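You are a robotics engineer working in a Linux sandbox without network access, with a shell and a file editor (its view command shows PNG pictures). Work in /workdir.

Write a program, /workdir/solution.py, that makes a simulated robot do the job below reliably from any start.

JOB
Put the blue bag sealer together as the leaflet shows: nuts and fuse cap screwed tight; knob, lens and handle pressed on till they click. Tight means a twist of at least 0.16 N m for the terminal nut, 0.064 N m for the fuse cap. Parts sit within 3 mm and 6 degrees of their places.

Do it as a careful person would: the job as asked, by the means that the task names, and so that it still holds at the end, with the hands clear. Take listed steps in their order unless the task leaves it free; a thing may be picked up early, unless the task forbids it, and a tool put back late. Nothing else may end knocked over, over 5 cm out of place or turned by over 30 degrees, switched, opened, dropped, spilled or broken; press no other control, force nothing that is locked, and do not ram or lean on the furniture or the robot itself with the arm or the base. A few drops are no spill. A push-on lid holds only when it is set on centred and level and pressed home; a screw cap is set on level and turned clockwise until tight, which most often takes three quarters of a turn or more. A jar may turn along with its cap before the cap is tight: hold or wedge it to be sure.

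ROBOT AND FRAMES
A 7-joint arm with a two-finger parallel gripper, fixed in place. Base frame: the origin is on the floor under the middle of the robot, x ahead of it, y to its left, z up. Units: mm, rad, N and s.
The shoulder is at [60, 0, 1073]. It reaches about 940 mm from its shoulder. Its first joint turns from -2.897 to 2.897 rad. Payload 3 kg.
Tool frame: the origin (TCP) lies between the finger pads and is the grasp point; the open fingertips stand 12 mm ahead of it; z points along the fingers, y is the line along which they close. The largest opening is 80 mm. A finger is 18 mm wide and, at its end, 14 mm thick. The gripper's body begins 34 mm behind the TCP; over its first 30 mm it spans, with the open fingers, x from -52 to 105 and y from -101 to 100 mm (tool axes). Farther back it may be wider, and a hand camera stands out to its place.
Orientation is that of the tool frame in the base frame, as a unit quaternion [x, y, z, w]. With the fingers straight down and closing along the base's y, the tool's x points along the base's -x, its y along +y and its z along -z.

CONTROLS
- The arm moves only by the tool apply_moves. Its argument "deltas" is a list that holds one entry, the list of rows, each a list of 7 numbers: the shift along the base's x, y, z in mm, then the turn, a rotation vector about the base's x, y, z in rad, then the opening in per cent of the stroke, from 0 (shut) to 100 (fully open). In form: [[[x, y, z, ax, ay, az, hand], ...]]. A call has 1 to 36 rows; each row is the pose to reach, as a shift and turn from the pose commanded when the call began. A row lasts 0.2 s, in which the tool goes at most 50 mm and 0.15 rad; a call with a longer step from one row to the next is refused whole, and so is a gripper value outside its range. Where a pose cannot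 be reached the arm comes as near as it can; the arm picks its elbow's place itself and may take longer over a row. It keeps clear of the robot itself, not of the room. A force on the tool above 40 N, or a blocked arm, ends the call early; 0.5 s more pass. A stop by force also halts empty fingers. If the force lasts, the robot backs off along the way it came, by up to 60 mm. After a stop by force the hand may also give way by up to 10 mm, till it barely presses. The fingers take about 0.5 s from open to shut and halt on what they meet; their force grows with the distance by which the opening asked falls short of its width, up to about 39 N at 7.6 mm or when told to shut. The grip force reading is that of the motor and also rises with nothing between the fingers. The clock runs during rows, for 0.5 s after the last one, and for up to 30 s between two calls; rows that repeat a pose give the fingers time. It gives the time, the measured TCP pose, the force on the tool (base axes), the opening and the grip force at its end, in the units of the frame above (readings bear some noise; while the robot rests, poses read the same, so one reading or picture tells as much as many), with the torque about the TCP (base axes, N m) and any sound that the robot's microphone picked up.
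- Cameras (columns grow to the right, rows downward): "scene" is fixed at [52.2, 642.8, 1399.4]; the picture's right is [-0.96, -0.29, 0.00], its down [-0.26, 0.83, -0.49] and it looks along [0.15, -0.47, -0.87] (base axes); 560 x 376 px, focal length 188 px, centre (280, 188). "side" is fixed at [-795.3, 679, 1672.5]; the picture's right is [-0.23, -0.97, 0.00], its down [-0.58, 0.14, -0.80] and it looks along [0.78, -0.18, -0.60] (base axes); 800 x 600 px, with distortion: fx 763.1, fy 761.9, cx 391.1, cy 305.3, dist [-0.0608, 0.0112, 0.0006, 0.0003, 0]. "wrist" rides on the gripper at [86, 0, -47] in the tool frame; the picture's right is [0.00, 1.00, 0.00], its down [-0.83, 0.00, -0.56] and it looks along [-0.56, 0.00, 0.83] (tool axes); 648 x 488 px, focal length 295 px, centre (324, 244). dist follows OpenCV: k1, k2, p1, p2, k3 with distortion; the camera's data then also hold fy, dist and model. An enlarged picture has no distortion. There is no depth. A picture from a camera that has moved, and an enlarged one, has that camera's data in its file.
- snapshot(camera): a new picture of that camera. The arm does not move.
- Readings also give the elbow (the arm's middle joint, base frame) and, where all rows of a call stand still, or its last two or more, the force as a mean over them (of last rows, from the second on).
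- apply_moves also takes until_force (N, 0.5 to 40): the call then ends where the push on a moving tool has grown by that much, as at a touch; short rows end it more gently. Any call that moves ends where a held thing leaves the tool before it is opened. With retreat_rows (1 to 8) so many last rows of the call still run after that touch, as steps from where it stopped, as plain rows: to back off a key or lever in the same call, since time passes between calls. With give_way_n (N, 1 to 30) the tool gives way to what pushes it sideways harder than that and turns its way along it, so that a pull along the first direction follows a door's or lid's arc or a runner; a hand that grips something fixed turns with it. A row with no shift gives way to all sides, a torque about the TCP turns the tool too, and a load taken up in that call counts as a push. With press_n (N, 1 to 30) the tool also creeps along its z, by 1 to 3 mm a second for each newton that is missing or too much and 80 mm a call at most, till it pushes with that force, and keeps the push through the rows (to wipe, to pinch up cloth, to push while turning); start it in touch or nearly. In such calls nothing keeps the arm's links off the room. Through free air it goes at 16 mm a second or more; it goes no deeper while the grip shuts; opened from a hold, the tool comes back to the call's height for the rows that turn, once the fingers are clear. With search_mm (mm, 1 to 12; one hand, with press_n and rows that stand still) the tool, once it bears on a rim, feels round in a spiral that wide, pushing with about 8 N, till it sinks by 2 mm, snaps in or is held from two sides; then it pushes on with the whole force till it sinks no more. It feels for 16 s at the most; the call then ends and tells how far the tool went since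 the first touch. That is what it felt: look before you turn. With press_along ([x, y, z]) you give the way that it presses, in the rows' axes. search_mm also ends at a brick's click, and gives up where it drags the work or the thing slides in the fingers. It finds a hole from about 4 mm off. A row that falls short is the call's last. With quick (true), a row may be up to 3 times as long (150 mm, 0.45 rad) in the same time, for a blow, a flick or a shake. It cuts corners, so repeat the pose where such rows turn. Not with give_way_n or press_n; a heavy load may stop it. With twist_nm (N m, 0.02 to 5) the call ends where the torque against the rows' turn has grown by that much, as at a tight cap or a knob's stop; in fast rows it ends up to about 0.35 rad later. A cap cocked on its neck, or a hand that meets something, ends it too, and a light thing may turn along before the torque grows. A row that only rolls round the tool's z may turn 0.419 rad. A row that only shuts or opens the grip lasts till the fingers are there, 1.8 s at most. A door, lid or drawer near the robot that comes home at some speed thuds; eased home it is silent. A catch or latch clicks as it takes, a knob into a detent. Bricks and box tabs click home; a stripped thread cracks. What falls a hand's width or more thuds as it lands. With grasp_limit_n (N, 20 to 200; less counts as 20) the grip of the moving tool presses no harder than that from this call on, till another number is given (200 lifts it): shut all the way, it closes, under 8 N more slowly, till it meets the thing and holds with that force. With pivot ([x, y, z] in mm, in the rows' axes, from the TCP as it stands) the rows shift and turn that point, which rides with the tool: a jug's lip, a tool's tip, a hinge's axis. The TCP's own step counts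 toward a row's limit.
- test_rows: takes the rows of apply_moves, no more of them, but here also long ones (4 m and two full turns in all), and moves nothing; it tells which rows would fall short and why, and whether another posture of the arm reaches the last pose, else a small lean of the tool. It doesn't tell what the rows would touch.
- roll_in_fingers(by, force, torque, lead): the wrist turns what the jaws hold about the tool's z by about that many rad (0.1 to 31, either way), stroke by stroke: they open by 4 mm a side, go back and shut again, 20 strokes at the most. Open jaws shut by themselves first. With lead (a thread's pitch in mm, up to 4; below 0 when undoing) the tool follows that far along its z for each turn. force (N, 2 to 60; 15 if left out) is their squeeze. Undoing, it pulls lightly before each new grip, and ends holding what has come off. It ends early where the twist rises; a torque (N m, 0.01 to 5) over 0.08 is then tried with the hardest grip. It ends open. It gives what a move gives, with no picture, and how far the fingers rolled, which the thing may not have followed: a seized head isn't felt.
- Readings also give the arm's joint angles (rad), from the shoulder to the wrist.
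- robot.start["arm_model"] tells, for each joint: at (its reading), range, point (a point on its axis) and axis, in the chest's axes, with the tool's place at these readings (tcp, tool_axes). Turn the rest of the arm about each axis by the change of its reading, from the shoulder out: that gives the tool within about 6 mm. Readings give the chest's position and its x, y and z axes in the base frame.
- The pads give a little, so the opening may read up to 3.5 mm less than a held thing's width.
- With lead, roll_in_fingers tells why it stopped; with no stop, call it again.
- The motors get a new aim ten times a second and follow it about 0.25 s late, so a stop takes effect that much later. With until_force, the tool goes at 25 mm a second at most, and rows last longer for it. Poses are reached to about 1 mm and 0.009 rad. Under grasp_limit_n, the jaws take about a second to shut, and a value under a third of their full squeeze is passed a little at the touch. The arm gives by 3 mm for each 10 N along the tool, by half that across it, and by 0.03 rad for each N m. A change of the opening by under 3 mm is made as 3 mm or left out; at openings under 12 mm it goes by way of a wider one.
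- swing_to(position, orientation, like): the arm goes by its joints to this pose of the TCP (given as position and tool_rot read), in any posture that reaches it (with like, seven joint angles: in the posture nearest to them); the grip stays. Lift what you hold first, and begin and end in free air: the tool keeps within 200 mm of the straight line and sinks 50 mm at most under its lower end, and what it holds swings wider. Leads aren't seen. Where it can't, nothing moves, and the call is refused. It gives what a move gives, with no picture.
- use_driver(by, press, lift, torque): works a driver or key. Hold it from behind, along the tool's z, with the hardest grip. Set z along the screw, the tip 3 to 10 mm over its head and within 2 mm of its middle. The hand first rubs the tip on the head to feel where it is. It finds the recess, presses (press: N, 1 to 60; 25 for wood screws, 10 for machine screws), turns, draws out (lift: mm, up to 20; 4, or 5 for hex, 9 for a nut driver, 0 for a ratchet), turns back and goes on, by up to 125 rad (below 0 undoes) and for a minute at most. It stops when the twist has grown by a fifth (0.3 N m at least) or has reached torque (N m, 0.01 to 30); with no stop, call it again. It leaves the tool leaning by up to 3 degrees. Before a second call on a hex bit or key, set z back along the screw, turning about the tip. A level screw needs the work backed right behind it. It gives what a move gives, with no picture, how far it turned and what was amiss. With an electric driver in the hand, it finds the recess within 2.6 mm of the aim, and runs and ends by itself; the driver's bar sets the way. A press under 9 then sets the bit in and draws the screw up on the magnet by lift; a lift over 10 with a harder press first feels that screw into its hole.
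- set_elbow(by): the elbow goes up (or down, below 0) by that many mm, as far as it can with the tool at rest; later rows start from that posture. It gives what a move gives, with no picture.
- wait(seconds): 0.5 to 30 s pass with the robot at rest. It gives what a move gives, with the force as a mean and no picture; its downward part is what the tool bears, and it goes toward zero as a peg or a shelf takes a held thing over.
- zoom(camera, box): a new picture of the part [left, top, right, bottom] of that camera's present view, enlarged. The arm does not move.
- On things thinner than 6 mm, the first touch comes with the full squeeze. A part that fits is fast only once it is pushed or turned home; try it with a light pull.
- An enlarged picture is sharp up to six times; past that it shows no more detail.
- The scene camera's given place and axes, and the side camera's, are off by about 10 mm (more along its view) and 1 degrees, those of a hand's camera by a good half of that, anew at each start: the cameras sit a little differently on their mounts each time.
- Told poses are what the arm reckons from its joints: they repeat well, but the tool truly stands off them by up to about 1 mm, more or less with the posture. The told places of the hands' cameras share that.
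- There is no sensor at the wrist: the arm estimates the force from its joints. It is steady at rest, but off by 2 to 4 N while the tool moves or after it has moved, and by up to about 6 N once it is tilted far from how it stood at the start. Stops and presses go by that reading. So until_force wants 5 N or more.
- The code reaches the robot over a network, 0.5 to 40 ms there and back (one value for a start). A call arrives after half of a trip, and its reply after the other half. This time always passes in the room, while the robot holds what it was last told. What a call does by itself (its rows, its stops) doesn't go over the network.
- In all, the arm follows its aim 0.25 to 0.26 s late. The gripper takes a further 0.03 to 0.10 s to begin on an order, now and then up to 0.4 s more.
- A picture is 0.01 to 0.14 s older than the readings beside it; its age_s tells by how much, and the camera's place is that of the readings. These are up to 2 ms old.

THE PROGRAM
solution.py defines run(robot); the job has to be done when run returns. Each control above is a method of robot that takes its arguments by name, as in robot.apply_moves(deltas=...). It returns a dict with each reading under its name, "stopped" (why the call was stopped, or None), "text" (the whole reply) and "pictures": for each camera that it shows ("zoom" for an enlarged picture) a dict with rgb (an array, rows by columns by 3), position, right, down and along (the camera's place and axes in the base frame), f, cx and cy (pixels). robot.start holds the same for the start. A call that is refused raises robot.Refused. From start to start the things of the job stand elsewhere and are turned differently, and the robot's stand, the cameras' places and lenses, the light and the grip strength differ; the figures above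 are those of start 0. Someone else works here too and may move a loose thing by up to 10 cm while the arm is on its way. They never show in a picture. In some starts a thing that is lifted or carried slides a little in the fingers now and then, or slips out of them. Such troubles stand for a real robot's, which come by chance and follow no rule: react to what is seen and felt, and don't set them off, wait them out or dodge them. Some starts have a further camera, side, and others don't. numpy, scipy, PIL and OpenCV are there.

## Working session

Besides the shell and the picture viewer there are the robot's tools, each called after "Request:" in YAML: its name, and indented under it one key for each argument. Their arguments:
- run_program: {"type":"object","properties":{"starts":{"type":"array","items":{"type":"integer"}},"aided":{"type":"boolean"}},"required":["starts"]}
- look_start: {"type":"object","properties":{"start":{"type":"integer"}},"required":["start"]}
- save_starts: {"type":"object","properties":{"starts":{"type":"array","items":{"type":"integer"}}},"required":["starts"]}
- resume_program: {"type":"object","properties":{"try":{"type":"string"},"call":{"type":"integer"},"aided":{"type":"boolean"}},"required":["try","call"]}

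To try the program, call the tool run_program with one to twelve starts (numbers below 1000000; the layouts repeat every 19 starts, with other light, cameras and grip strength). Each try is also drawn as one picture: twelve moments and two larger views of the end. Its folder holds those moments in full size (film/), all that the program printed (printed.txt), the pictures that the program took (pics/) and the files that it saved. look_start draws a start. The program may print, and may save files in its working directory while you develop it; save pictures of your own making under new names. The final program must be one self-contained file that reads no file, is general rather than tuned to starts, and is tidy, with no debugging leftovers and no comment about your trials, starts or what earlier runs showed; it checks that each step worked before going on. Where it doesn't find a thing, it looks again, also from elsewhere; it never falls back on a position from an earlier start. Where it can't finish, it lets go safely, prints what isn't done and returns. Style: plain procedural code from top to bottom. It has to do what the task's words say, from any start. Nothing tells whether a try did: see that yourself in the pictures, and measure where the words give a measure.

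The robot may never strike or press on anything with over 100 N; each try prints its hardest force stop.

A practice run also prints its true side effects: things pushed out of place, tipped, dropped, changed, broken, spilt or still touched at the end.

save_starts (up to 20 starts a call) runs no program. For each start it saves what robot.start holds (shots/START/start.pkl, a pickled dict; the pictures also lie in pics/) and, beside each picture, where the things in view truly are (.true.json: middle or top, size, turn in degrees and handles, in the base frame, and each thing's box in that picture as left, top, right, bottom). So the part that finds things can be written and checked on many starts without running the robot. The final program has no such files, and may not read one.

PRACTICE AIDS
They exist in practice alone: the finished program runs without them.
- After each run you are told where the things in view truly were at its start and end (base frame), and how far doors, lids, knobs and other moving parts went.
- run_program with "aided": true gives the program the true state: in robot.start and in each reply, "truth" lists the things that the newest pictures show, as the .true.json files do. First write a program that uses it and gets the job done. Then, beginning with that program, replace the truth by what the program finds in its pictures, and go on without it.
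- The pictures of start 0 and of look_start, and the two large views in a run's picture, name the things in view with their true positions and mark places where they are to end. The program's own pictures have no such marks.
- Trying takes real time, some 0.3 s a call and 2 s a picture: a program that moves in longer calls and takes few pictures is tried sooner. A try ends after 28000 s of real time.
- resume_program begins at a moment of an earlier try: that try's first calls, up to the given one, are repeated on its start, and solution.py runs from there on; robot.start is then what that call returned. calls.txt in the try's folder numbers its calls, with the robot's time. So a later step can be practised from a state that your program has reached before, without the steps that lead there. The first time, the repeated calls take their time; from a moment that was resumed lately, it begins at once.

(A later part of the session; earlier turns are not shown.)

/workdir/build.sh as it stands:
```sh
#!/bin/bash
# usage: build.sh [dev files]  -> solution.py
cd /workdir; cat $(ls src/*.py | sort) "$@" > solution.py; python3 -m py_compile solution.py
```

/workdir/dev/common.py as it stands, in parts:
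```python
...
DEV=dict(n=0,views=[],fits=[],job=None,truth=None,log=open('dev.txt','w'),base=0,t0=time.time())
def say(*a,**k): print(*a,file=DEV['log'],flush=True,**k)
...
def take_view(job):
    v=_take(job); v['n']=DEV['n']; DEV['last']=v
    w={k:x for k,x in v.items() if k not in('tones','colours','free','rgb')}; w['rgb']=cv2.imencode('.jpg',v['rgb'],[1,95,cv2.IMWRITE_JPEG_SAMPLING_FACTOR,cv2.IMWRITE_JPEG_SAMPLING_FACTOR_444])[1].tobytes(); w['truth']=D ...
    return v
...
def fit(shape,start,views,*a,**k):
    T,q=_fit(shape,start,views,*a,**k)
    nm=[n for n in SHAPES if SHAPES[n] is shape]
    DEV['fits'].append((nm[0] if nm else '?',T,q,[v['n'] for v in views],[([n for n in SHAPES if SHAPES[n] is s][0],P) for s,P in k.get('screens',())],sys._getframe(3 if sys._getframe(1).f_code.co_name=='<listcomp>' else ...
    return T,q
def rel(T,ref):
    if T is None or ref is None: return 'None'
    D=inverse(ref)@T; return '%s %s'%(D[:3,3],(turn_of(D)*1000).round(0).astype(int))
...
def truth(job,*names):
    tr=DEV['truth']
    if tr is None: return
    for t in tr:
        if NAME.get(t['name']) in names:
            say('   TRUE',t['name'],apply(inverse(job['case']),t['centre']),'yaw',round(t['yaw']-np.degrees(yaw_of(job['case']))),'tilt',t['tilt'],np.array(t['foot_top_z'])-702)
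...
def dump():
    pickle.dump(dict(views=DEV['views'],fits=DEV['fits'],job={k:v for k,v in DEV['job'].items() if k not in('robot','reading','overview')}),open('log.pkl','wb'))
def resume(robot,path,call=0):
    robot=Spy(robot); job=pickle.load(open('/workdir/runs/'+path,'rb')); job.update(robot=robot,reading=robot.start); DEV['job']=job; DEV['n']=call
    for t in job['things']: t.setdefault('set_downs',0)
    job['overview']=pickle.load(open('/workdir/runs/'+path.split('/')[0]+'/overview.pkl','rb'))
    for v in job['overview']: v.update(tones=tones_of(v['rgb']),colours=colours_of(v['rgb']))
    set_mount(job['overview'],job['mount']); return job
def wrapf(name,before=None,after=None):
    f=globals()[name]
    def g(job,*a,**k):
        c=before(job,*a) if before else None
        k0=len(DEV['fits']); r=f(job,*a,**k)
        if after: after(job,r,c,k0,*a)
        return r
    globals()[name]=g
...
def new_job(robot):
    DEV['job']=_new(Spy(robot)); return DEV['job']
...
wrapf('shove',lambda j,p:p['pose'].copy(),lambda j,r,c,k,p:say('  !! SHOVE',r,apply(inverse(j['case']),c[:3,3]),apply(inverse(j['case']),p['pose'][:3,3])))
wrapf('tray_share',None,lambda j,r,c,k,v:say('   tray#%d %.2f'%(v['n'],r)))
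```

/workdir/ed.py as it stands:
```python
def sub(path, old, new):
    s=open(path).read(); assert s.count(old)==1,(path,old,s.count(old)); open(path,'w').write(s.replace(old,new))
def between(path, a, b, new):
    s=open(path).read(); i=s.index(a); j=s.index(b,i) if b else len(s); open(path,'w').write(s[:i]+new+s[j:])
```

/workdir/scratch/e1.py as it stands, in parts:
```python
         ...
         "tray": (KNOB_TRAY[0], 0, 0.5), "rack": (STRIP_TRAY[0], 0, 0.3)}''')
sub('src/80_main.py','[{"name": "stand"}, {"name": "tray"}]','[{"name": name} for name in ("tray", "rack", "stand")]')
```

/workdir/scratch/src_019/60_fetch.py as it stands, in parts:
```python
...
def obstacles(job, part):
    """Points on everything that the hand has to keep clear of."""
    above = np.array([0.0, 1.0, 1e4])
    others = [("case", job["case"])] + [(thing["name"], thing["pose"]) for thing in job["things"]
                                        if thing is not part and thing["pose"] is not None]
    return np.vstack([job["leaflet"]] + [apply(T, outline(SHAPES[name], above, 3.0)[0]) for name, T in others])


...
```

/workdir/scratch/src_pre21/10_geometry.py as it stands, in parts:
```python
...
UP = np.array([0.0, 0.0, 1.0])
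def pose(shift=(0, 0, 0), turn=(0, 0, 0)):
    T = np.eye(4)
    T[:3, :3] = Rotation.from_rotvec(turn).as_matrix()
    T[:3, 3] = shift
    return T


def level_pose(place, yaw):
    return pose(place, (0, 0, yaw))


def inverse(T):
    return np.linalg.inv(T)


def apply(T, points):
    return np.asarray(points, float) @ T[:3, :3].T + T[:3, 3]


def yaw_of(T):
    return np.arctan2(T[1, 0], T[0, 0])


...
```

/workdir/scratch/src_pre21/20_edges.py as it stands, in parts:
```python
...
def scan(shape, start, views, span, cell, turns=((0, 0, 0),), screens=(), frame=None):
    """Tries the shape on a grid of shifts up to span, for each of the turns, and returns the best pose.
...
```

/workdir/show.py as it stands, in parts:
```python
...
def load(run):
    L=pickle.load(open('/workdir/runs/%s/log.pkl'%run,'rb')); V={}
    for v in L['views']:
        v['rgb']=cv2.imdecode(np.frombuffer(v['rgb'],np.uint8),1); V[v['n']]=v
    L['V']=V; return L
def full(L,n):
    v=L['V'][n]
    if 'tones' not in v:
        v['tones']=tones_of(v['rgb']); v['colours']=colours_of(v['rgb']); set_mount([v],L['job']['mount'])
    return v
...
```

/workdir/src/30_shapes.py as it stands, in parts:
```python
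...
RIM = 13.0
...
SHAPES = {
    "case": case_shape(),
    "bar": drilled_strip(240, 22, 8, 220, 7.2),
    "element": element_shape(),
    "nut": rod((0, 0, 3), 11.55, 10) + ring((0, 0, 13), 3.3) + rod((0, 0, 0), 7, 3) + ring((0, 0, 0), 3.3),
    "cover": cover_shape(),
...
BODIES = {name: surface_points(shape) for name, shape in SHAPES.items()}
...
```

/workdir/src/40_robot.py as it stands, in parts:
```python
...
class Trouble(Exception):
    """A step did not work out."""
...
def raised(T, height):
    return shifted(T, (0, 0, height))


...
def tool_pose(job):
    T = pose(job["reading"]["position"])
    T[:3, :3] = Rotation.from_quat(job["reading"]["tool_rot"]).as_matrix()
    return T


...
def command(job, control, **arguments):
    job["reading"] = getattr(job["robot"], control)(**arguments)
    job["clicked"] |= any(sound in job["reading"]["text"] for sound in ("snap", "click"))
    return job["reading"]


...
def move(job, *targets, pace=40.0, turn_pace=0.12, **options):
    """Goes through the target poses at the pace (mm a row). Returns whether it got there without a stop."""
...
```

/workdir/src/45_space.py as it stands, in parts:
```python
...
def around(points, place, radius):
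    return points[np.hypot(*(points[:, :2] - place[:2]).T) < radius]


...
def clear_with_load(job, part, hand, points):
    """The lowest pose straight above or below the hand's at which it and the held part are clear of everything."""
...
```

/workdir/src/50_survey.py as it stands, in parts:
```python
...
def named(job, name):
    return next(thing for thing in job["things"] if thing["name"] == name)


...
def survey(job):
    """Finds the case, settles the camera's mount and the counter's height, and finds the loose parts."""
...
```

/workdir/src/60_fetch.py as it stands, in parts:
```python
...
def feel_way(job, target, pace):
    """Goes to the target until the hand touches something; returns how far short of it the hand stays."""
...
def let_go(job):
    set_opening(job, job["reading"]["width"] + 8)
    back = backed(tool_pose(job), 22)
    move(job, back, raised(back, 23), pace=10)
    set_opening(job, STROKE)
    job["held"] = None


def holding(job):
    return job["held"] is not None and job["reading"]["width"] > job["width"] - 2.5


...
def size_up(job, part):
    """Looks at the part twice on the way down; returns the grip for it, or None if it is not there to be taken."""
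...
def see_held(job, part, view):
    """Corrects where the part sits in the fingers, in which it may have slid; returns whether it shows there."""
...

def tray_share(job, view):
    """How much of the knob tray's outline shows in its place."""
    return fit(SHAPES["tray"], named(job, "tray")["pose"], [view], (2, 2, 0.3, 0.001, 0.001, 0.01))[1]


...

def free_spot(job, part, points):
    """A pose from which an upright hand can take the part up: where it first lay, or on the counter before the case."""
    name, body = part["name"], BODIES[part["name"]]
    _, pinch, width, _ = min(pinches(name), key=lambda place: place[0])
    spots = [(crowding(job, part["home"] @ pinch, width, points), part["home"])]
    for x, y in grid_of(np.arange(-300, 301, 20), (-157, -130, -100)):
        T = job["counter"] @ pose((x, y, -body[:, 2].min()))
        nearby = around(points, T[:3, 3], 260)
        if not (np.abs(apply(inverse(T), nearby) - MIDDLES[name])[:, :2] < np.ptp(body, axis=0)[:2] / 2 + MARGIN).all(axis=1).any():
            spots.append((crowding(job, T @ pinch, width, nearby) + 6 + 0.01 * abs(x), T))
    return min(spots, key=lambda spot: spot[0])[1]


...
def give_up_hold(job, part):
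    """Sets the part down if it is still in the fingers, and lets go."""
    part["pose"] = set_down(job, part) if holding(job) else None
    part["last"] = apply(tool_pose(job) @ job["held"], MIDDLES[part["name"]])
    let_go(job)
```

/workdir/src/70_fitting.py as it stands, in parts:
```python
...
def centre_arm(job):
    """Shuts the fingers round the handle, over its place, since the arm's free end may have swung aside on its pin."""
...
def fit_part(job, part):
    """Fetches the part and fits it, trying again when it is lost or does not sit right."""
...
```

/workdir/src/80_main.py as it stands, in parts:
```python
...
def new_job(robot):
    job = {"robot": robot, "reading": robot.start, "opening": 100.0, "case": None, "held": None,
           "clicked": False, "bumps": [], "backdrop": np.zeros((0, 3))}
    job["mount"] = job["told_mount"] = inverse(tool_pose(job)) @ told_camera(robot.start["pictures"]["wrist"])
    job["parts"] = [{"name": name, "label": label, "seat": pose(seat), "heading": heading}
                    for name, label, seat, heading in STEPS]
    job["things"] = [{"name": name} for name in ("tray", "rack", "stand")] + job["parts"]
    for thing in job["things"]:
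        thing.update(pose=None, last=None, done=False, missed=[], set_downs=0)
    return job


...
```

```bash
cd /workdir && cat > /tmp/e.py <<'E'
from ed import *
between('src/60_fetch.py','def tray_share(job, view):','def free_spot(','''def tray_hangs(view, tray, place, rise):
    """Whether the knob tray's edge at the place shows lifted by about that much, rather than lying on the counter."""
    edge = apply(inverse(tray), place)
    edge = edge * (np.abs(edge) == np.abs(edge).max())
    turn = np.cross(edge, UP) / (2 * edge @ edge)
    shares = [fit(SHAPES["tray"], tray @ pose(-edge, height * turn) @ pose(edge), [view], (2, 2, 0.3, 0.003, 0.003, 0.01))[1]
              for height in (0, 0.6 * rise, rise)]
    return max(shares[1:]) > shares[0]


def ease_off_rim(job, part):
    """Holds a part that is jammed on the knob tray's rim up a little, until the tray's weight has drawn the rim out."""
    start = tool_pose(job)
    tray, _ = fit(SHAPES["tray"], named(job, "tray")["pose"], [take_view(job)], (2, 2, 0.3, 0.001, 0.001, 0.01))
    for _ in range(20):
        move(job, raised(start, 22), pace=3)
        if not holding(job) or not tray_hangs(take_view(job), tray, start[:3, 3], 22):
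            return
        move(job, raised(start, 12), pace=3)
        for _ in range(4):
            command(job, "wait", seconds=30)
    feel_way(job, start, 3)
    let_go(job)
    raise Trouble(f"the {part['label']} is stuck to the tray")


def lift(job, part):
    """Lifts the gripped part clear; returns whether it has come along."""
    tray, rim = named(job, "tray")["pose"], BODIES["tray"][BODIES["tray"][:, 2] > RIM - 1]
    if tray is not None and len(around(apply(tray, rim), part["pose"][:3, 3], job["width"] / 2 - 5)):
        ease_off_rim(job, part)
    move(job, clear_with_load(job, part, tool_pose(job), obstacles(job, part)), pace=6)
    return see_held(job, part, take_view(job))


''')
sub('dev/common.py',"wrapf('tray_share',None,lambda j,r,c,k,v:say('   tray#%d %.2f'%(v['n'],r)))","wrapf('tray_hangs',None,lambda v,r,c,k,*a:say('   !! tray#%d'%v['n'],r,shares(k),[(t['name'],t['foot_top_z']) for t in DEV['truth'] or [] if t['name'] in('knob tray','timer knob')]))")
E
cat ed.py; ./py /tmp/e.py; grep -n "def free_spot" src/60_fetch.py
cat > scratch/t_tray.py <<'E'
from show import *
import show,re
np.set_printoptions(suppress=True,precision=2,linewidth=200)
_fit=show.fit; S=[]
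def f2(*a,**k):
    r=_fit(*a,**k); S.append(round(r[1],2)); return r
show.fit=f2
for d in sorted(glob.glob('/workdir/runs/02[5789]_*/dev.txt')):
    run=d.split('/')[-2]; k=None; pairs=[]; prev=None
    for l in open(d):
        m=re.match(r'== state (\d+) after',l)
        if m: k=m[1]
        m=re.match(r'\s+tray#(\d+)',l)
        if m:
            n=int(m[1])
            if prev==n-2 or run=='025_start0' and n==362: pairs.append((k,prev if prev==n-2 else n,n if prev==n-2 else n+2))
            prev=n
    if not pairs: continue
    L=load(run)
    for k,a,b in pairs[:3]:
        job=pickle.load(open('/workdir/runs/%s/state_%s.pkl'%(run,k),'rb'))
        va,vb=full(L,a),full(L,b); tray=named(job,'tray')['pose']; S.clear()
        T0,s0=f2(SHAPES['tray'],tray,[va],(2,2,.3,.001,.001,.01)); rise=vb['tool'][2,3]-va['tool'][2,3]
        print(run,k,a,round(rise),tray_hangs(vb,T0,va['tool'][:3,3],rise),S)
E
./py scratch/t_tray.py
```

```text
def sub(path, old, new):
    s=open(path).read(); assert s.count(old)==1,(path,old,s.count(old)); open(path,'w').write(s.replace(old,new))
def between(path, a, b, new):
    s=open(path).read(); i=s.index(a); j=s.index(b,i) if b else len(s); open(path,'w').write(s[:i]+new+s[j:])
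175:def free_spot(job, part, points):
025_start0 9 362 18 True [0.55, 0.31, 0.48, 0.5]
025_start31 8 277 19 False [0.81, 0.84, 0.11, 0.22]
025_start31 10 378 19 False [0.66, 0.84, 0.09, 0.24]
025_start54 3 140 23 False [0.91, 0.87, 0.1, 0.22]
025_start55 2 82 23 False [0.87, 0.85, 0.14, 0.2]
025_start55 8 298 20 False [0.82, 0.72, 0.28, 0.11]
025_start60 8 297 19 False [0.76, 0.83, 0.12, 0.15]
025_start60 10 368 23 False [0.86, 0.86, 0.45, 0.49]
025_start62 10 376 19 False [0.85, 0.87, 0.53, 0.36]
025_start63 2 76 23 False [0.62, 0.77, 0.15, 0.33]
025_start63 10 398 22 False [0.76, 0.82, 0.15, 0.14]
025_start65 3 151 23 False [0.63, 0.82, 0.16, 0.18]
025_start65 10 511 23 False [0.94, 0.92, 0.47, 0.45]
029_start114 9 368 18 True [0.53, 0.36, 0.29, 0.58]
```

```bash
cd /workdir && cat > res.sh <<'E'
#!/bin/bash
# usage: res.sh RUN_DIR STATE [number of parts]  -> builds a resume program, prints the call
cd /workdir; call=$(grep "== state $2 after" runs/$1/dev.txt | awk '{print $6}')
cat > dev/res.py <<F

def run(robot):
    job=resume(robot,'$1/state_$2.pkl',$call); DEV.update(calls=$call+900,limit=1500)
    k=0
    for l in open('/workdir/runs/$1/dev.txt'):
        m=re.match(r'== state (\S+) after',l)
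        if m and m[1].isdigit(): k=int(m[1])
        if m and m[1]=='$2': break
    try:
        if job['held'] is not None: give_up_hold(job,job['parts'][k])
        for part in job['parts'][k:k+${3:-1}]: fit_part(job,part)
        if job['parts'][-1]['done']: centre_arm(job)
        print('DONE')
    except Trouble as t: say('TROUBLE',t); print('TROUBLE',t)
    except Exception: say(traceback.format_exc()); raise
    finally: dump()
F
./build.sh dev/common.py dev/res.py; echo call $call
E
chmod +x res.sh; ./res.sh 029_start114 9 5
```

```text
call 360
```

Request:
resume_program:
  try: "runs/029_start114"
  call: 360
  aided: true

```text
start 114: the program ran to its end; ended at 3074 s after 356 calls; force stops 1, the hardest at 51 N; side effects: none; picture: runs/031_start114/film.png
truly, at the start (base frame, mm): blue sealer case middle [415.0, 491.0, 757.0], turned -47.0 degrees; insulating bar middle [45.0, 660.0, 718.0], turned -46.0 degrees; heating element middle [76.0, 689.0, 715.0], turned -46.0 degrees; clamp rail middle [139.0, 750.0, 718.0], turned -46.0 degrees; clamp rail middle [168.0, 778.0, 718.0], turned -46.0 degrees; strip cover middle [107.0, 720.0, 719.0], turned -46.0 degrees; ceramic fuse middle [584.0, 142.0, 722.0], turned -45.0 degrees; blue pressure arm middle [281.0, 419.0, 724.0], turned -58.0 degrees; hinge pin middle [672.0, 230.0, 720.0], turned -45.0 degrees; terminal nut middle [575.0, 210.0, 712.0], turned 85.0 degrees; terminal nut middle [544.0, 160.0, 712.0], turned -108.0 degrees; fuse cap middle [672.0, 279.0, 719.0], turned -53.0 degrees; timer knob middle [489.0, 176.0, 715.0], turned -154.0 degrees; lamp lens middle [502.0, 239.0, 713.0], turned 150.0 degrees; arm handle middle [605.0, 308.0, 716.0],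 turned -45.0 degrees; broken biscuit middle [471.0, 743.0, 944.0], turned -45.0 degrees
truly, at the end (base frame, mm): blue sealer case middle [411.0, 489.0, 757.0], turned -48.0 degrees; insulating bar middle [443.0, 471.0, 766.0], turned -48.0 degrees; heating element middle [443.0, 471.0, 771.0], turned -48.0 degrees; clamp rail middle [427.0, 456.0, 766.0], turned -48.0 degrees; clamp rail middle [459.0, 485.0, 766.0], turned -48.0 degrees; strip cover middle [442.0, 472.0, 768.0], turned -47.0 degrees; blue pressure arm middle [419.0, 497.0, 795.0], turned -48.0 degrees; hinge pin middle [325.0, 597.0, 797.0], turned 132.0 degrees; terminal nut middle [369.0, 552.0, 778.0], turned 18.0 degrees; terminal nut middle [518.0, 390.0, 778.0], turned -175.0 degrees; fuse cap middle [344.0, 509.0, 784.0], turned -99.0 degrees; timer knob middle [408.0, 439.0, 773.0], turned 116.0 degrees; lamp lens middle [462.0, 380.0, 771.0], turned 115.0 degrees; arm handle middle [494.0, 416.0, 817.0], turned -47.0 degrees; bag sealer leaflet middle [718.0, 464.0, 841.0], turned -41.0 degrees; knob tray middle [593.0, 215.0, 712.0], turned -53.0 degrees
DONE
```

```bash
cd /workdir; grep -v "wait {" runs/031_start114/dev.txt | cut -c1-190 | head -32; grep "wait {" runs/031_start114/dev.txt | awk '{for(i=1;i<=NF;i++) if($i=="F") printf "%s ", $(i+3)}'; echo; awk '/## hinge pin/,/## handle/' runs/031_start114/dev.txt | cut -c1-190 | head -70
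```

```text
== state 9 after call 360 t 977.0 real 478
## timer knob
   choice [ 0.  0. 15.] direct cost 1 lean/roll -0.00 0.00 pitch -0.00 head 2.88 swing 0.0 gap 4.7 low 7.6 0.3s
   look#362 True 0.75 0.75 0.75 [-0.3 -0.5 -0. ] [0 0 0] at [ 283.9 -156.     4.5] [-1  2  3]
   choice [ 0.  0. 15.] direct cost 1 lean/roll -0.00 0.00 pitch -0.00 head 2.88 swing 0.0 gap 4.4 low 7.6 0.3s
   look#364 True 0.78 0.78 0.81 [ 0.1 -0.1  0.1] [0 0 0] at [ 284.  -156.1    4.6] [-1  2  3]
  grip True w 24.2 force 30.6 at [ 284.3 -156.7   19.5 heading 2.89 wrist 0.88
   !! tray#370 True 0.41 0.54 0.47 [('timer knob', [728.0, 746.0]), ('knob tray', [709.0, 744.0])]
   !! tray#377 True 0.37 0.35 0.52 [('timer knob', [727.0, 746.0]), ('knob tray', [705.0, 743.0])]
   !! tray#384 True 0.40 0.58 0.19 [('timer knob', [726.0, 746.0]), ('knob tray', [702.0, 741.0])]
   !! tray#391 True 0.36 0.57 0.18 [('timer knob', [727.0, 746.0]), ('knob tray', [702.0, 740.0])]
   !! tray#398 False 0.26 0.26 0.16 [('timer knob', [725.0, 743.0]), ('knob tray', [702.0, 737.0])]
   held#400 True 0.45 0.67 [-0.5 -0.  -3.1] [ 2 35  0] w 23.8
  #401 apply {} [ 260.1 -160.6   38.3] F [-2.5, -2.2, 0.6] w 24.2 | stopped in row 5: the force on the tool passed its limit at 51 N (the readings are from after the stop); the commanded pos
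   transport False [ 260.1 -160.6   38.3] 1.2s
   transport True [ 284.3 -157.2   40.9] 1.1s
  #403 apply {'until_force': 8.0} [ 285.1 -158.    26.9] F [0.2, -0.7, 0.3] w 23.8 | stopped in row 7: touch
  !! SET_DOWN at [ 285.  -157.8   26.4] hand z [-0.05, 0.0, -1.0] slant 0.02 low 8.3
   choice [ 0.  0. 15.] direct cost 1 lean/roll -0.00 0.00 pitch -0.00 head 2.75 swing 0.0 gap 3.3 low 7.7 0.3s
   look#409 True 0.71 0.71 0.71 [-1.2  1.6 -0. ] [0 0 0] at [ 284.5 -158.     4.6] [   2    2 2752]
   choice [ 0.  0. 15.] direct cost 2 lean/roll -0.00 0.00 pitch -0.00 head 3.01 swing 0.0 gap 4.2 low 7.7 0.3s
   look#411 True 0.74 0.74 0.68 [-1.9  0.2  4.5] [0 0 0] at [ 286.2 -158.9    9.1] [   2    1 2752]
  grip True w 23.4 force 30.6 at [ 286.8 -158.7   24.4 heading 3.02 wrist 1.02
   !! tray#417 True 0.11 0.17 0.21 [('timer knob', [731.0, 749.0]), ('knob tray', [702.0, 744.0])]
   !! tray#424 True 0.10 0.13 0.15 [('timer knob', [730.0, 747.0]), ('knob tray', [702.0, 741.0])]
   !! tray#431 True 0.09 0.12 0.13 [('timer knob', [729.0, 747.0]), ('knob tray', [702.0, 740.0])]
   !! tray#438 True 0.07 0.11 0.11 [('timer knob', [730.0, 748.0]), ('knob tray', [702.0, 740.0])]
   !! tray#445 True 0.09 0.12 0.13 [('timer knob', [730.0, 748.0]), ('knob tray', [702.0, 740.0])]
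   !! tray#452 True 0.07 0.07 0.13 [('timer knob', [729.0, 746.0]), ('knob tray', [702.0, 722.0])]
   !! tray#459 True 0.09 0.06 0.11 [('timer knob', [730.0, 747.0]), ('knob tray', [702.0, 722.0])]
   !! tray#466 True 0.06 0.07 0.08 [('timer knob', [731.0, 748.0]), ('knob tray', [702.0, 722.0])]
   !! tray#473 True 0.08 0.06 0.10 [('timer knob', [730.0, 747.0]), ('knob tray', [702.0, 722.0])]
-2.7] -2.4] -2.1] -2.4] -0.5] -0.2] -0.3] -0.3] -1.4] -1.2] -1.4] -1.3] -0.7] -2.2] -2.2] -2.4] -2.3] -2.2] -3.0] -2.6] -2.1] -2.5] -2.0] -2.1] -0.5] -0.3] -0.2] -0.2] -0.8] -0.6] -0.5] -0.5] -1.7] -1.1] -1.5] -1.6] -0.8] -0.5] -0.7] -0.7] 0.1] 0.2] 0.0] 0.0] 1.4] 1.5] 1.7] 1.5] -1.3] -1.4] -1.5] -1.4] 
## hinge pin
   choice [-0.  -3.6  3. ] direct cost 3 lean/roll -0.08 0.00 pitch -0.08 head 1.61 swing 0.0 gap 3.8 low 6.4 0.0s
   look#586 False 0.04 0.08 0.08 [-0.  0.  0.] [0 0 0] at [368.2  -8.8  15.7] [-1  1 38]
  grip False w 79.8 force 0.1 at [368.6 -12.4 153.3 heading 1.61 wrist -0.34
  !! LOOK_FOR hinge pin
   hunt [588, 590, 592] [368.2  -8.8   0. ] 70 -> 0.85 [388.5 -53.1  12.1] [  93   -4 -105] slant 0.09 6.7s
   hunt [594, 596, 598] [391.6 -24.3  14.8] 13 -> 0.75 [388.7 -53.1  12.8] [ 114   -5 -101] slant 0.12 5.1s
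  found [388.7 -53.1  12.8] [ 114   -5 -101]
   TRUE hinge pin [391.8 -25.5  15.3] yaw -4 tilt 98 [ 2. 31.]
   choice [-0.  -3.6  3. ] direct cost 78 lean/roll -0.08 0.00 pitch -0.20 head 1.47 swing 0.0 gap -4.5 low 2.2 0.1s
   look#600 True 0.67 0.67 0.66 [-0.2 -0.3  0. ] [11 -1 -7] at [388.5 -53.4  12.7] [ 125   -6 -108]
   choice [-0.  -3.6  3. ] direct cost 78 lean/roll -0.08 0.00 pitch -0.21 head 1.46 swing 0.0 gap -4.3 low 2.1 0.1s
   look#602 True 0.56 0.56 0.59 [-0.3  0.6 -1.7] [5 0 3] at [388.2 -52.6  11.2] [ 130   -6 -105]
  !! SHOVE True [388.2 -52.6  11.2] [345.  -64.8  11.2]
  grip False w 0.0 force 24.1 at [350.3  -9.3  72.4 heading 1.84 wrist -0.15
   choice [-0. -3.  7.] direct cost 8 lean/roll -0.00 0.00 pitch -0.13 head 1.47 swing 0.0 gap 2.5 low 5.1 0.0s
   look#609 False 0.01 0.01 0.02 [-0. -0. -0.] [0 0 0] at [345.  -64.8  11.2] [ 130   -6 -105]
  grip False w 80.0 force 0.1 at [344.4 -68.9 152.4 heading 1.46 wrist -0.49
  !! LOOK_FOR hinge pin
   hunt [611, 613, 615] [345.  -64.8   0. ] 70 -> 0.83 [389.2 -54.4  12.2] [122  -1 -33] slant 0.12 6.4s
   hunt [617, 619, 621] [390.1 -25.5  15.7] 13 -> 0.74 [389.3 -54.   11.9] [122  -1 -32] slant 0.12 5.4s
  found [389.3 -54.   11.9] [122  -1 -32]
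   TRUE hinge pin [389.7 -26.3  15.3] yaw 206 tilt 98 [ 2. 31.]
   choice [-0.  -3.6  3. ] direct cost 80 lean/roll -0.08 0.00 pitch -0.20 head 1.54 swing 0.0 gap -5.2 low 1.3 0.1s
   look#623 True 0.64 0.64 0.64 [ 0.3  0.  -0. ] [6 0 0] at [389.6 -54.   11.9] [128  -1 -32]
   choice [-0.  -3.6  3. ] direct cost 80 lean/roll -0.08 0.00 pitch -0.21 head 1.54 swing 0.0 gap -5.4 low 1.2 0.1s
   look#625 True 0.56 0.56 0.59 [-0.4  0.4 -1. ] [-1 -1 -5] at [389.2 -53.5  11. ] [128  -1 -37]
  !! SHOVE True [389.2 -53.5  11. ] [345.2 -65.8  11.1]
  grip False w 0.0 force 23.5 at [347.4 -11.4  69.9 heading 1.83 wrist -0.15
   choice [-0. -3.  7.] direct cost 8 lean/roll -0.00 0.00 pitch -0.13 head 1.53 swing 0.0 gap 2.4 low 4.9 0.0s
   look#633 False 0.00 0.00 0.00 [ 0.  0. -0.] [0 0 0] at [345.2 -65.8  11.1] [128  -1 -37]
  grip False w 80.0 force 0.0 at [345.1 -69.2 152.6 heading 1.53 wrist -0.42
  !! LOOK_FOR hinge pin
   hunt [635, 637, 639] [345.2 -65.8   0. ] 70 -> 0.86 [381.7 -44.8  10.2] [ 204  -19 -192] slant 0.21 6.9s
   hunt [641, 643, 645] [387.2 -16.7  16.1] 13 -> 0.76 [382.  -45.4  11.9] [ 190  -17 -192] slant 0.19 5.7s
  found [382.  -45.4  11.9] [ 190  -17 -192]
   TRUE hinge pin [387.2 -18.6  17.3] yaw 166 tilt 101 [ 2. 35.]
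   choice [-0. -3.  7.] direct cost 11 lean/roll -0.00 0.00 pitch -0.19 head 1.38 swing 0.0 gap 1.3 low 5.1 0.0s
   look#647 True 0.61 0.61 0.61 [-0.1  0.1  0.4] [36 -2 -7] at [381.9 -45.4  12.3] [ 225  -22 -199]
   choice [-0. -3.  7.] direct cost 11 lean/roll -0.00 0.00 pitch -0.23 head 1.37 swing 0.0 gap 1.3 low 5.1 0.0s
   look#649 True 0.59 0.59 0.63 [-0.   0.3 -0.7] [-11   1   2] at [381.9 -45.   11.7] [ 214  -20 -197]
  grip True w 14.6 force 30.9 at [381.5 -49.4  18.1 heading 1.38 wrist -0.53
   held#654 True 0.61 0.62 [0.1 0.5 0.6] [-27   0   4] w 14.6
   transport True [-138.2  -83.7  134.6] 4.8s
   held#657 True 0.67 0.67 [ 0.  -0.1  0.1] [-1  0 -1] w 14.6
   case#657 True 0.68 0.66 [-0.2 -0.   0. ] [0 0 0]
   held#659 True 0.70 0.70 [-0.1 -0.5  0.2] [-1  0  1] w 14.6
   case#659 True 0.70 0.70 [-0.3  0.3  0.1] [0 0 0]
   held#661 True 0.69 0.69 [-0.  -0.2  0.1] [-1  0  0] w 14.6
   case#661 True 0.68 0.68 [ 0.   0.2 -0.3] [0 0 1]
   held#663 True 0.70 0.70 [ 0. -0. -0.] [0 0 0] w 14.6
   case#663 True 0.69 0.69 [ 0.1 -0.4  0.1] [0 0 0]
   held#665 True 0.71 0.71 [-0. -0.  0.] [-1  0  0] w 14.6
   case#665 True 0.75 0.75 [-0.1  0.1 -0. ] [0 0 0]
   held#667 True 0.44 0.44 [ 0.  -0.1 -1.1] [9 0 0] w 14.6
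  set_on True [-0.   0.2 -0.6]
   case#672 True 0.75 0.75 [ 0.1 -0.  -0.1] [ 0  0 -1]
   seat#672 1.6 0.75 0.75 0.45 0.46 [-0.8  0.2 -1.1] [0 0 6]
  INSPECT pin True 0.75 0.75 0.45 0.46 [-0.8  0.2 -1.1] [0 0 6]
   TRUE hinge pin [-138.    10.5   95. ] yaw 180 tilt 90 [ 86. 105.]
== state 13 after call 672 t 2982.6 real 1329
## handle
```

```bash
cd /workdir && cat > /tmp/e.py <<'E'
from ed import *
between('src/60_fetch.py','def tray_hangs(','def free_spot(','''def tray_stays(job, part):
    """Raises the held part a little; returns whether the knob tray clearly stays where it is."""
    shape, tray, view = SHAPES["tray"], named(job, "tray"), take_view(job)
    near = scan(shape, tray["pose"], [view], (12, 12, 0), 1.5, np.outer(np.linspace(-0.08, 0.08, 9), UP))
    before, _ = fit(shape, near, [view], (2, 2, 1, 0.02, 0.02, 0.01))
    tray["pose"] = level_pose((*before[:2, 3], job["case"][2, 3]), yaw_of(before))
    move(job, raised(tool_pose(job), 12), pace=3)
    view, edge = take_view(job), apply(inverse(before), tool_pose(job)[:3, 3]) * (1, 1, 0)
    edge *= np.abs(edge) == np.abs(edge).max()
    tipped = before @ pose(-edge, 6 * np.cross(edge, UP) / (edge @ edge)) @ pose(edge)
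    still, *lifted = (fit(shape, T, [view], (1, 1, 0.3, 0.003, 0.003, 0.005))[1] for T in (before, tipped, raised(before, 12)))
    see_held(job, part, view)
    return still > max(lifted) + 0.12


def ease_off_rim(job, part):
    """Holds a part that is jammed on the knob tray's rim up a little, until the tray's own weight has drawn the rim out."""
    start = tool_pose(job)
    for _ in range(12):
        part["jammed"] = not tray_stays(job, part)
        if not part["jammed"] or not holding(job):
            return
        underside = apply(tool_pose(job) @ job["held"], BODIES[part["name"]])[:, 2].min()
        move(job, raised(tool_pose(job), job["case"][2, 3] + RIM + 4 - underside), pace=3)
        for _ in range(6):
            command(job, "wait", seconds=30)
    feel_way(job, start, 3)
    let_go(job)
    raise Trouble(f"the {part['label']} is stuck to the tray")


def lift(job, part):
    """Lifts the gripped part clear; returns whether it has come along."""
    tray, rim = named(job, "tray")["pose"], BODIES["tray"][BODIES["tray"][:, 2] > RIM - 1]
    if tray is not None and (part["jammed"] or len(around(apply(tray, rim), part["pose"][:3, 3], job["width"] / 2 - 5))):
        ease_off_rim(job, part)
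    move(job, clear_with_load(job, part, tool_pose(job), obstacles(job, part)), pace=6)
    return see_held(job, part, take_view(job))


''')
sub('src/80_main.py','missed=[], set_downs=0)','jammed=False, missed=[], set_downs=0)')
between('dev/common.py',"wrapf('tray_hangs'",None,"wrapf('tray_stays',None,lambda j,r,c,k,p:say('   !! tray#%d'%DEV['n'],r,shares(k),rel(named(j,'tray')['pose'],j['case']),[(t['name'],t['foot_top_z'],apply(inverse(j['case']),t['centre']).round().tolist()) for t in DEV['truth'] or [] if t['name'] in('knob tray','timer knob','hinge pin')]))\n")
sub('dev/common.py',"t.setdefault('set_downs',0)","t.setdefault('set_downs',0); t.setdefault('jammed',False)")
E
./py /tmp/e.py
cat > dev/exp8.py <<'E'

def run(robot):
    job=new_job(robot)
    try:
        survey(job)
        for k in (9,): fit_part(job,job['parts'][k])
        size_up(job,job['parts'][12]); truth(job,'pin','tray')
    except Exception: say(traceback.format_exc()); raise
    finally: dump()
E
./build.sh dev/common.py dev/exp8.py
```

```text
(no output)
```

Request:
run_program:
  starts: [0,19]
  aided: true

```text
start 0: the program ran to its end; ended at 1031 s after 99 calls; force stops 0; side effects: none; picture: runs/032_start0/film.png
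truly, at the start (base frame, mm): blue sealer case middle [415.0, 491.0, 757.0], turned -47.0 degrees; insulating bar middle [45.0, 660.0, 718.0], turned -46.0 degrees; heating element middle [75.0, 689.0, 715.0], turned -46.0 degrees; clamp rail middle [139.0, 750.0, 718.0], turned -46.0 degrees; clamp rail middle [168.0, 778.0, 718.0], turned -46.0 degrees; strip cover middle [107.0, 720.0, 719.0], turned -46.0 degrees; ceramic fuse middle [584.0, 143.0, 722.0], turned -45.0 degrees; blue pressure arm middle [281.0, 419.0, 724.0], turned -58.0 degrees; hinge pin middle [672.0, 231.0, 720.0], turned -45.0 degrees; terminal nut middle [575.0, 211.0, 712.0], turned 85.0 degrees; terminal nut middle [544.0, 160.0, 712.0], turned -108.0 degrees; fuse cap middle [672.0, 279.0, 719.0], turned -53.0 degrees; timer knob middle [489.0, 176.0, 715.0], turned -154.0 degrees; lamp lens middle [502.0, 239.0, 713.0], turned 150.0 degrees; arm handle middle [605.0, 308.0, 716.0], turned -45.0 degrees; knob tray middle [591.0, 235.0, 712.0], turned -45.0 degrees
truly, at the end (base frame, mm): blue sealer case middle [415.0, 491.0, 757.0], turned -47.0 degrees; insulating bar middle [45.0, 660.0, 718.0], turned -46.0 degrees; heating element middle [75.0, 689.0, 715.0], turned -46.0 degrees; clamp rail middle [139.0, 750.0, 718.0], turned -46.0 degrees; clamp rail middle [168.0, 778.0, 718.0], turned -46.0 degrees; strip cover middle [107.0, 720.0, 719.0], turned -46.0 degrees; ceramic fuse middle [581.0, 140.0, 722.0], turned -53.0 degrees; blue pressure arm middle [281.0, 419.0, 724.0], turned -58.0 degrees; hinge pin middle [665.0, 225.0, 724.0], turned -39.0 degrees; terminal nut middle [574.0, 210.0, 712.0], turned 85.0 degrees; terminal nut middle [543.0, 160.0, 712.0], turned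 -108.0 degrees; fuse cap middle [668.0, 277.0, 719.0], turned -53.0 degrees; timer knob middle [412.0, 441.0, 773.0], turned 130.0 degrees; lamp lens middle [501.0, 238.0, 713.0], turned 150.0 degrees; arm handle middle [602.0, 306.0, 716.0], turned -45.0 degrees; knob tray middle [588.0, 232.0, 712.0], turned -45.0 degrees

start 19: the program ran to its end; ended at 1049 s after 115 calls; force stops 0; side effects: none; picture: runs/032_start19/film.png
truly, at the start (base frame, mm): blue sealer case middle [415.0, 491.0, 757.0], turned -47.0 degrees; insulating bar middle [45.0, 660.0, 718.0], turned -46.0 degrees; heating element middle [76.0, 689.0, 715.0], turned -46.0 degrees; clamp rail middle [139.0, 750.0, 718.0], turned -46.0 degrees; clamp rail middle [168.0, 778.0, 718.0], turned -46.0 degrees; strip cover middle [107.0, 720.0, 719.0], turned -46.0 degrees; ceramic fuse middle [584.0, 142.0, 722.0], turned -45.0 degrees; blue pressure arm middle [281.0, 419.0, 724.0], turned -58.0 degrees; hinge pin middle [672.0, 230.0, 720.0], turned -45.0 degrees; terminal nut middle [575.0, 210.0, 712.0], turned 85.0 degrees; terminal nut middle [544.0, 160.0, 712.0], turned -108.0 degrees; fuse cap middle [672.0, 279.0, 719.0], turned -53.0 degrees; timer knob middle [489.0, 176.0, 715.0], turned -154.0 degrees; lamp lens middle [502.0, 239.0, 713.0], turned 150.0 degrees; arm handle middle [605.0, 308.0, 716.0], turned -45.0 degrees; knob tray middle [591.0, 234.0, 712.0], turned -45.0 degrees
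truly, at the end (base frame, mm): blue sealer case middle [415.0, 491.0, 757.0], turned -47.0 degrees; insulating bar middle [45.0, 660.0, 718.0], turned -46.0 degrees; heating element middle [76.0, 689.0, 715.0], turned -46.0 degrees; clamp rail middle [139.0, 750.0, 718.0], turned -46.0 degrees; clamp rail middle [168.0, 778.0, 718.0], turned -46.0 degrees; strip cover middle [107.0, 720.0, 719.0], turned -46.0 degrees; ceramic fuse middle [583.0, 139.0, 722.0], turned -38.0 degrees; blue pressure arm middle [281.0, 419.0, 724.0], turned -58.0 degrees; hinge pin middle [674.0, 223.0, 720.0], turned -48.0 degrees; terminal nut middle [577.0, 207.0, 712.0], turned 82.0 degrees; terminal nut middle [542.0, 159.0, 712.0], turned -111.0 degrees; fuse cap middle [674.0, 270.0, 719.0], turned -56.0 degrees; timer knob middle [413.0, 441.0, 773.0], turned 127.0 degrees; lamp lens middle [504.0, 239.0, 713.0], turned 147.0 degrees; arm handle middle [611.0, 303.0, 716.0], turned -48.0 degrees; knob tray middle [594.0, 231.0, 712.0], turned -48.0 degrees
```

```bash
cd /workdir; for s in 0 19; do grep -v "wait {" runs/032_start$s/dev.txt | sed 1,3d | cut -c1-290 | grep -v "case#" | head -32; done
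```

```text
   choice [ 0.  0. 15.] direct cost 1 lean/roll -0.00 0.00 pitch -0.00 head 2.88 swing 0.0 gap 4.8 low 8.3 0.3s
   look#22 True 0.81 0.81 0.81 [-0.2 -0.1 -0. ] [0 0 0] at [ 281.6 -160.     5.4] [0 0 0]
   choice [ 0.  0. 15.] direct cost 1 lean/roll -0.00 0.00 pitch -0.00 head 2.88 swing 0.0 gap 4.7 low 8.3 0.2s
   look#24 True 0.78 0.78 0.75 [0.2 0.1 0.5] [0 0 0] at [ 281.8 -159.9    5.9] [0 0 0]
  grip True w 24.1 force 39.0 at [ 281.6 -160.    20.7 heading 2.88 wrist 0.88
   held#30 True 0.57 0.59 [-0.4  0.  -0.7] [7 4 0] w 24.1
   !! tray#30 False 0.50 0.33 0.56 0.41 0.57 0.59 [308.2 -43.2   0.1] [ 0  0 32] [('hinge pin', [712.0, 734.0], [367.0, 11.0, 21.0]), ('timer knob', [718.0, 736.0], [281.0, -161.0, 25.0]), ('knob tray', [702.0, 734.0], [308.0, -46.0, 16.0])]
   held#40 True 0.46 0.50 [ 0.5  0.3 -0.6] [2 4 0] w 24.1
   !! tray#40 False 0.33 0.16 0.34 0.24 0.46 0.50 [307.9 -41.7   0.1] [ 0  0 94] [('hinge pin', [713.0, 738.0], [368.0, 10.0, 24.0]), ('timer knob', [729.0, 748.0], [281.0, -161.0, 36.0]), ('knob tray', [702.0, 744.0], [309.0, -46.0, 21.0])]
   held#50 True 0.55 0.58 [ 0.1 -0.1 -0.1] [3 7 0] w 24.1
   !! tray#50 False 0.30 0.19 0.32 0.22 0.55 0.58 [307.8 -42.2   0.1] [ 0  0 80] [('hinge pin', [712.0, 738.0], [368.0, 10.0, 23.0]), ('timer knob', [729.0, 748.0], [281.0, -161.0, 37.0]), ('knob tray', [702.0, 742.0], [310.0, -47.0, 20.0])]
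   held#60 True 0.62 0.62 [-0.2  0.   0. ] [0 4 0] w 24.1
   !! tray#60 False 0.36 0.18 0.38 0.29 0.62 0.62 [309.5 -41.8   0.1] [ 0  0 79] [('hinge pin', [712.0, 738.0], [369.0, 11.0, 23.0]), ('timer knob', [731.0, 749.0], [282.0, -160.0, 38.0]), ('knob tray', [702.0, 742.0], [309.0, -46.0, 20.0])]
   held#70 True 0.63 0.64 [-0.3  0.1 -0.8] [ 9 -6  0] w 24.1
   !! tray#70 False 0.73 0.43 0.69 0.44 0.63 0.64 [303.1 -43.5   0.1] [ 0  0 23] [('hinge pin', [712.0, 737.0], [369.0, 11.0, 22.0]), ('timer knob', [730.0, 747.0], [282.0, -160.0, 37.0]), ('knob tray', [702.0, 739.0], [309.0, -46.0, 19.0])]
   held#80 True 0.63 0.61 [ 0.1  0.  -0.3] [ 9 -2  0] w 24.1
   !! tray#80 True 0.82 0.81 0.31 0.37 0.63 0.61 [307.9 -48.8   0.1] [ 0  0 40] [('hinge pin', [703.0, 744.0], [365.0, 3.0, 22.0]), ('timer knob', [729.0, 747.0], [282.0, -160.0, 36.0]), ('knob tray', [702.0, 722.0], [308.0, -49.0, 10.0])]
   held#82 True 0.64 0.64 [ 0.2  0.1 -0.1] [ 6 -1  0] w 24.1
   transport True [ 34.1 -36.2 100.3] 2.9s
   held#84 True 0.58 0.58 [ 0.1 -0.  -0.1] [ 4 -1  0] w 24.1
   held#86 True 0.60 0.60 [ 0.2  0.  -0.1] [3 0 0] w 24.1
  #87 apply {'until_force': 8.0} [ 35.6 -35.8  89.2] F [-0.3, -1.0, 1.4] w 24.1 | stopped in row 4: touch
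  #88 apply {'until_force': 8.0} [ 35.  -36.5  81.1] F [-0.7, -1.1, 0.6] w 24.1 | stopped in row 6: touch
   held#89 True 0.64 0.64 [-0.2  0.1  0.1] [2 2 0] w 24.1
  set_on True [ 0.4 -0.4  1.7]
  #90 apply {'until_force': 18} [ 34.8 -35.9  81. ] F [-1.7, -1.5, 2.5] w 24.1 | stopped in row 13: touch
  #92 apply {'until_force': 28} [ 34.7 -36.2  80. ] F [2.8, 1.1, -2.0] w 24.1 | heard: snap
   choice [-0.  -3.6  3. ] direct cost 3 lean/roll -0.08 0.00 pitch -0.08 head 1.60 swing 0.0 gap 3.6 low 6.7 0.0s
   look#97 True 0.57 0.58 0.57 [-0.3  1.4  0. ] [ 0  0 15] at [367.  -14.3  16.3] [ 0  0 43]
   choice [-0.  -3.6  3. ] direct cost 3 lean/roll -0.08 0.00 pitch -0.08 head 1.61 swing 0.0 gap 3.7 low 6.7 0.0s
   look#99 True 0.52 0.50 0.49 [-0.1  0.8 -1.3] [ 0  0 -2] at [366.9 -13.5  15. ] [ 0  0 40]
   TRUE hinge pin [365.3   2.6  22. ] yaw 8 tilt 108 [ 1. 42.]
   choice [ 0.  0. 15.] direct cost 1 lean/roll -0.00 0.00 pitch 0.00 head 2.88 swing 0.0 gap 4.8 low 8.6 0.2s
   look#22 True 0.79 0.79 0.79 [-0.3  0.1  0. ] [0 0 0] at [ 281.  -159.7    5.5] [0 0 0]
   choice [ 0.  0. 15.] direct cost 1 lean/roll -0.00 0.00 pitch 0.00 head 2.88 swing 0.0 gap 4.8 low 8.6 0.2s
   look#24 True 0.77 0.76 0.75 [-0.3 -0.2 -0.7] [0 0 0] at [ 280.7 -159.8    4.8] [0 0 0]
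  grip True w 24.0 force 35.8 at [ 281.3 -159.8   20.2 heading 2.88 wrist 0.88
   held#30 True 0.52 0.52 [-0.6  0.1  0.1] [6 2 0] w 24.3
   !! tray#30 False 0.60 0.41 0.66 0.56 0.52 0.52 [308.9 -43.1  -0.1] [ 1  0 31] [('hinge pin', [712.0, 734.0], [368.0, 11.0, 21.0]), ('timer knob', [718.0, 736.0], [282.0, -160.0, 25.0]), ('knob tray', [702.0, 734.0], [309.0, -45.0, 16.0])]
   held#40 True 0.52 0.53 [ 0.2  0.2 -0.4] [2 4 0] w 24.3
   !! tray#40 False 0.34 0.14 0.34 0.25 0.52 0.53 [307.2 -41.4  -0.1] [ 1  0 52] [('hinge pin', [713.0, 738.0], [368.0, 11.0, 23.0]), ('timer knob', [729.0, 748.0], [281.0, -160.0, 36.0]), ('knob tray', [702.0, 744.0], [308.0, -46.0, 21.0])]
   held#50 True 0.52 0.60 [-1.1 -0.1  0.3] [ 6 54 -1] w 24.0
   !! tray#50 False 0.32 0.19 0.26 0.23 0.52 0.60 [305.7 -44.9  -0.1] [ 1  0 99] [('hinge pin', [712.0, 738.0], [368.0, 11.0, 23.0]), ('timer knob', [731.0, 750.0], [281.0, -160.0, 38.0]), ('knob tray', [702.0, 743.0], [309.0, -47.0, 21.0])]
   held#60 True 0.61 0.62 [-0.1  0.   0. ] [ 0 -9  0] w 24.0
   !! tray#60 False 0.29 0.15 0.28 0.22 0.61 0.62 [308.2 -44.5  -0.1] [ 1  0 97] [('hinge pin', [712.0, 738.0], [368.0, 12.0, 23.0]), ('timer knob', [732.0, 750.0], [281.0, -160.0, 39.0]), ('knob tray', [702.0, 742.0], [309.0, -45.0, 20.0])]
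   held#70 True 0.52 0.64 [ 1.1  0.  -1.1] [  5 -57   1] w 24.0
   !! tray#70 False 0.71 0.46 0.64 0.33 0.52 0.64 [302.1 -42.7  -0.1] [ 1  0 14] [('hinge pin', [712.0, 737.0], [368.0, 12.0, 22.0]), ('timer knob', [730.0, 747.0], [282.0, -159.0, 37.0]), ('knob tray', [702.0, 739.0], [310.0, -46.0, 19.0])]
   held#80 True 0.52 0.63 [ 0.5 -0.1 -0.7] [  9 -61   1] w 24.0
   !! tray#80 True 0.73 0.73 0.25 0.39 0.52 0.63 [311.2 -45.3  -0.1] [ 1  0 -2] [('hinge pin', [710.0, 730.0], [373.0, 9.0, 18.0]), ('timer knob', [729.0, 749.0], [281.0, -160.0, 37.0]), ('knob tray', [702.0, 722.0], [313.0, -44.0, 10.0])]
   held#82 True 0.63 0.63 [-0.1  0.1  0. ] [7 1 0] w 24.0
   transport True [ 34.8 -36.  100.3] 3.0s
   held#84 True 0.65 0.61 [ 0.1 -0.  -0. ] [6 1 0] w 24.0
   held#86 True 0.65 0.65 [ 0.  0. -0.] [4 1 0] w 24.0
   held#88 True 0.63 0.63 [-0.  0.  0.] [3 1 0] w 24.0
   held#90 True 0.67 0.67 [-0.  0. -0.] [2 1 0] w 24.0
  #91 apply {'until_force': 8.0} [ 34.8 -35.5  80.5] F [-0.7, 0.6, -0.5] w 24.0 | stopped in row 8: touch
   held#93 True 0.71 0.71 [-0.3 -0.   0.2] [1 1 0] w 24.0
  set_on True [ 0.3 -0.1  1.4]
   seat#98 2.1 0.74 0.74 0.77 0.77 [ 0.1 -0.3  2. ] [-1 -5  0]
  INSPECT knob True 0.74 0.74 0.77 0.77 [ 0.1 -0.3  2. ] [-1 -5  0]
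   TRUE timer knob [ 34.9 -35.1  72. ] yaw 174 tilt 0 [63. 80.]
   choice [ 0.  0. 15.] direct cost 0 lean/roll -0.00 0.00 pitch 0.00 head 2.09 swing 0.0 gap 6.6 low 66.9 0.3s
   look#100 True 0.69 0.69 0.69 [-0.4 -0.1  0. ] [0 0 0] at [ 34.8 -36.4  64. ] [-1 -5  0]
   choice [ 0.  0. 15.] direct cost 0 lean/roll -0.00 0.00 pitch 0.00 head 2.09 swing 0.0 gap 6.6 low 66.9 0.4s
```

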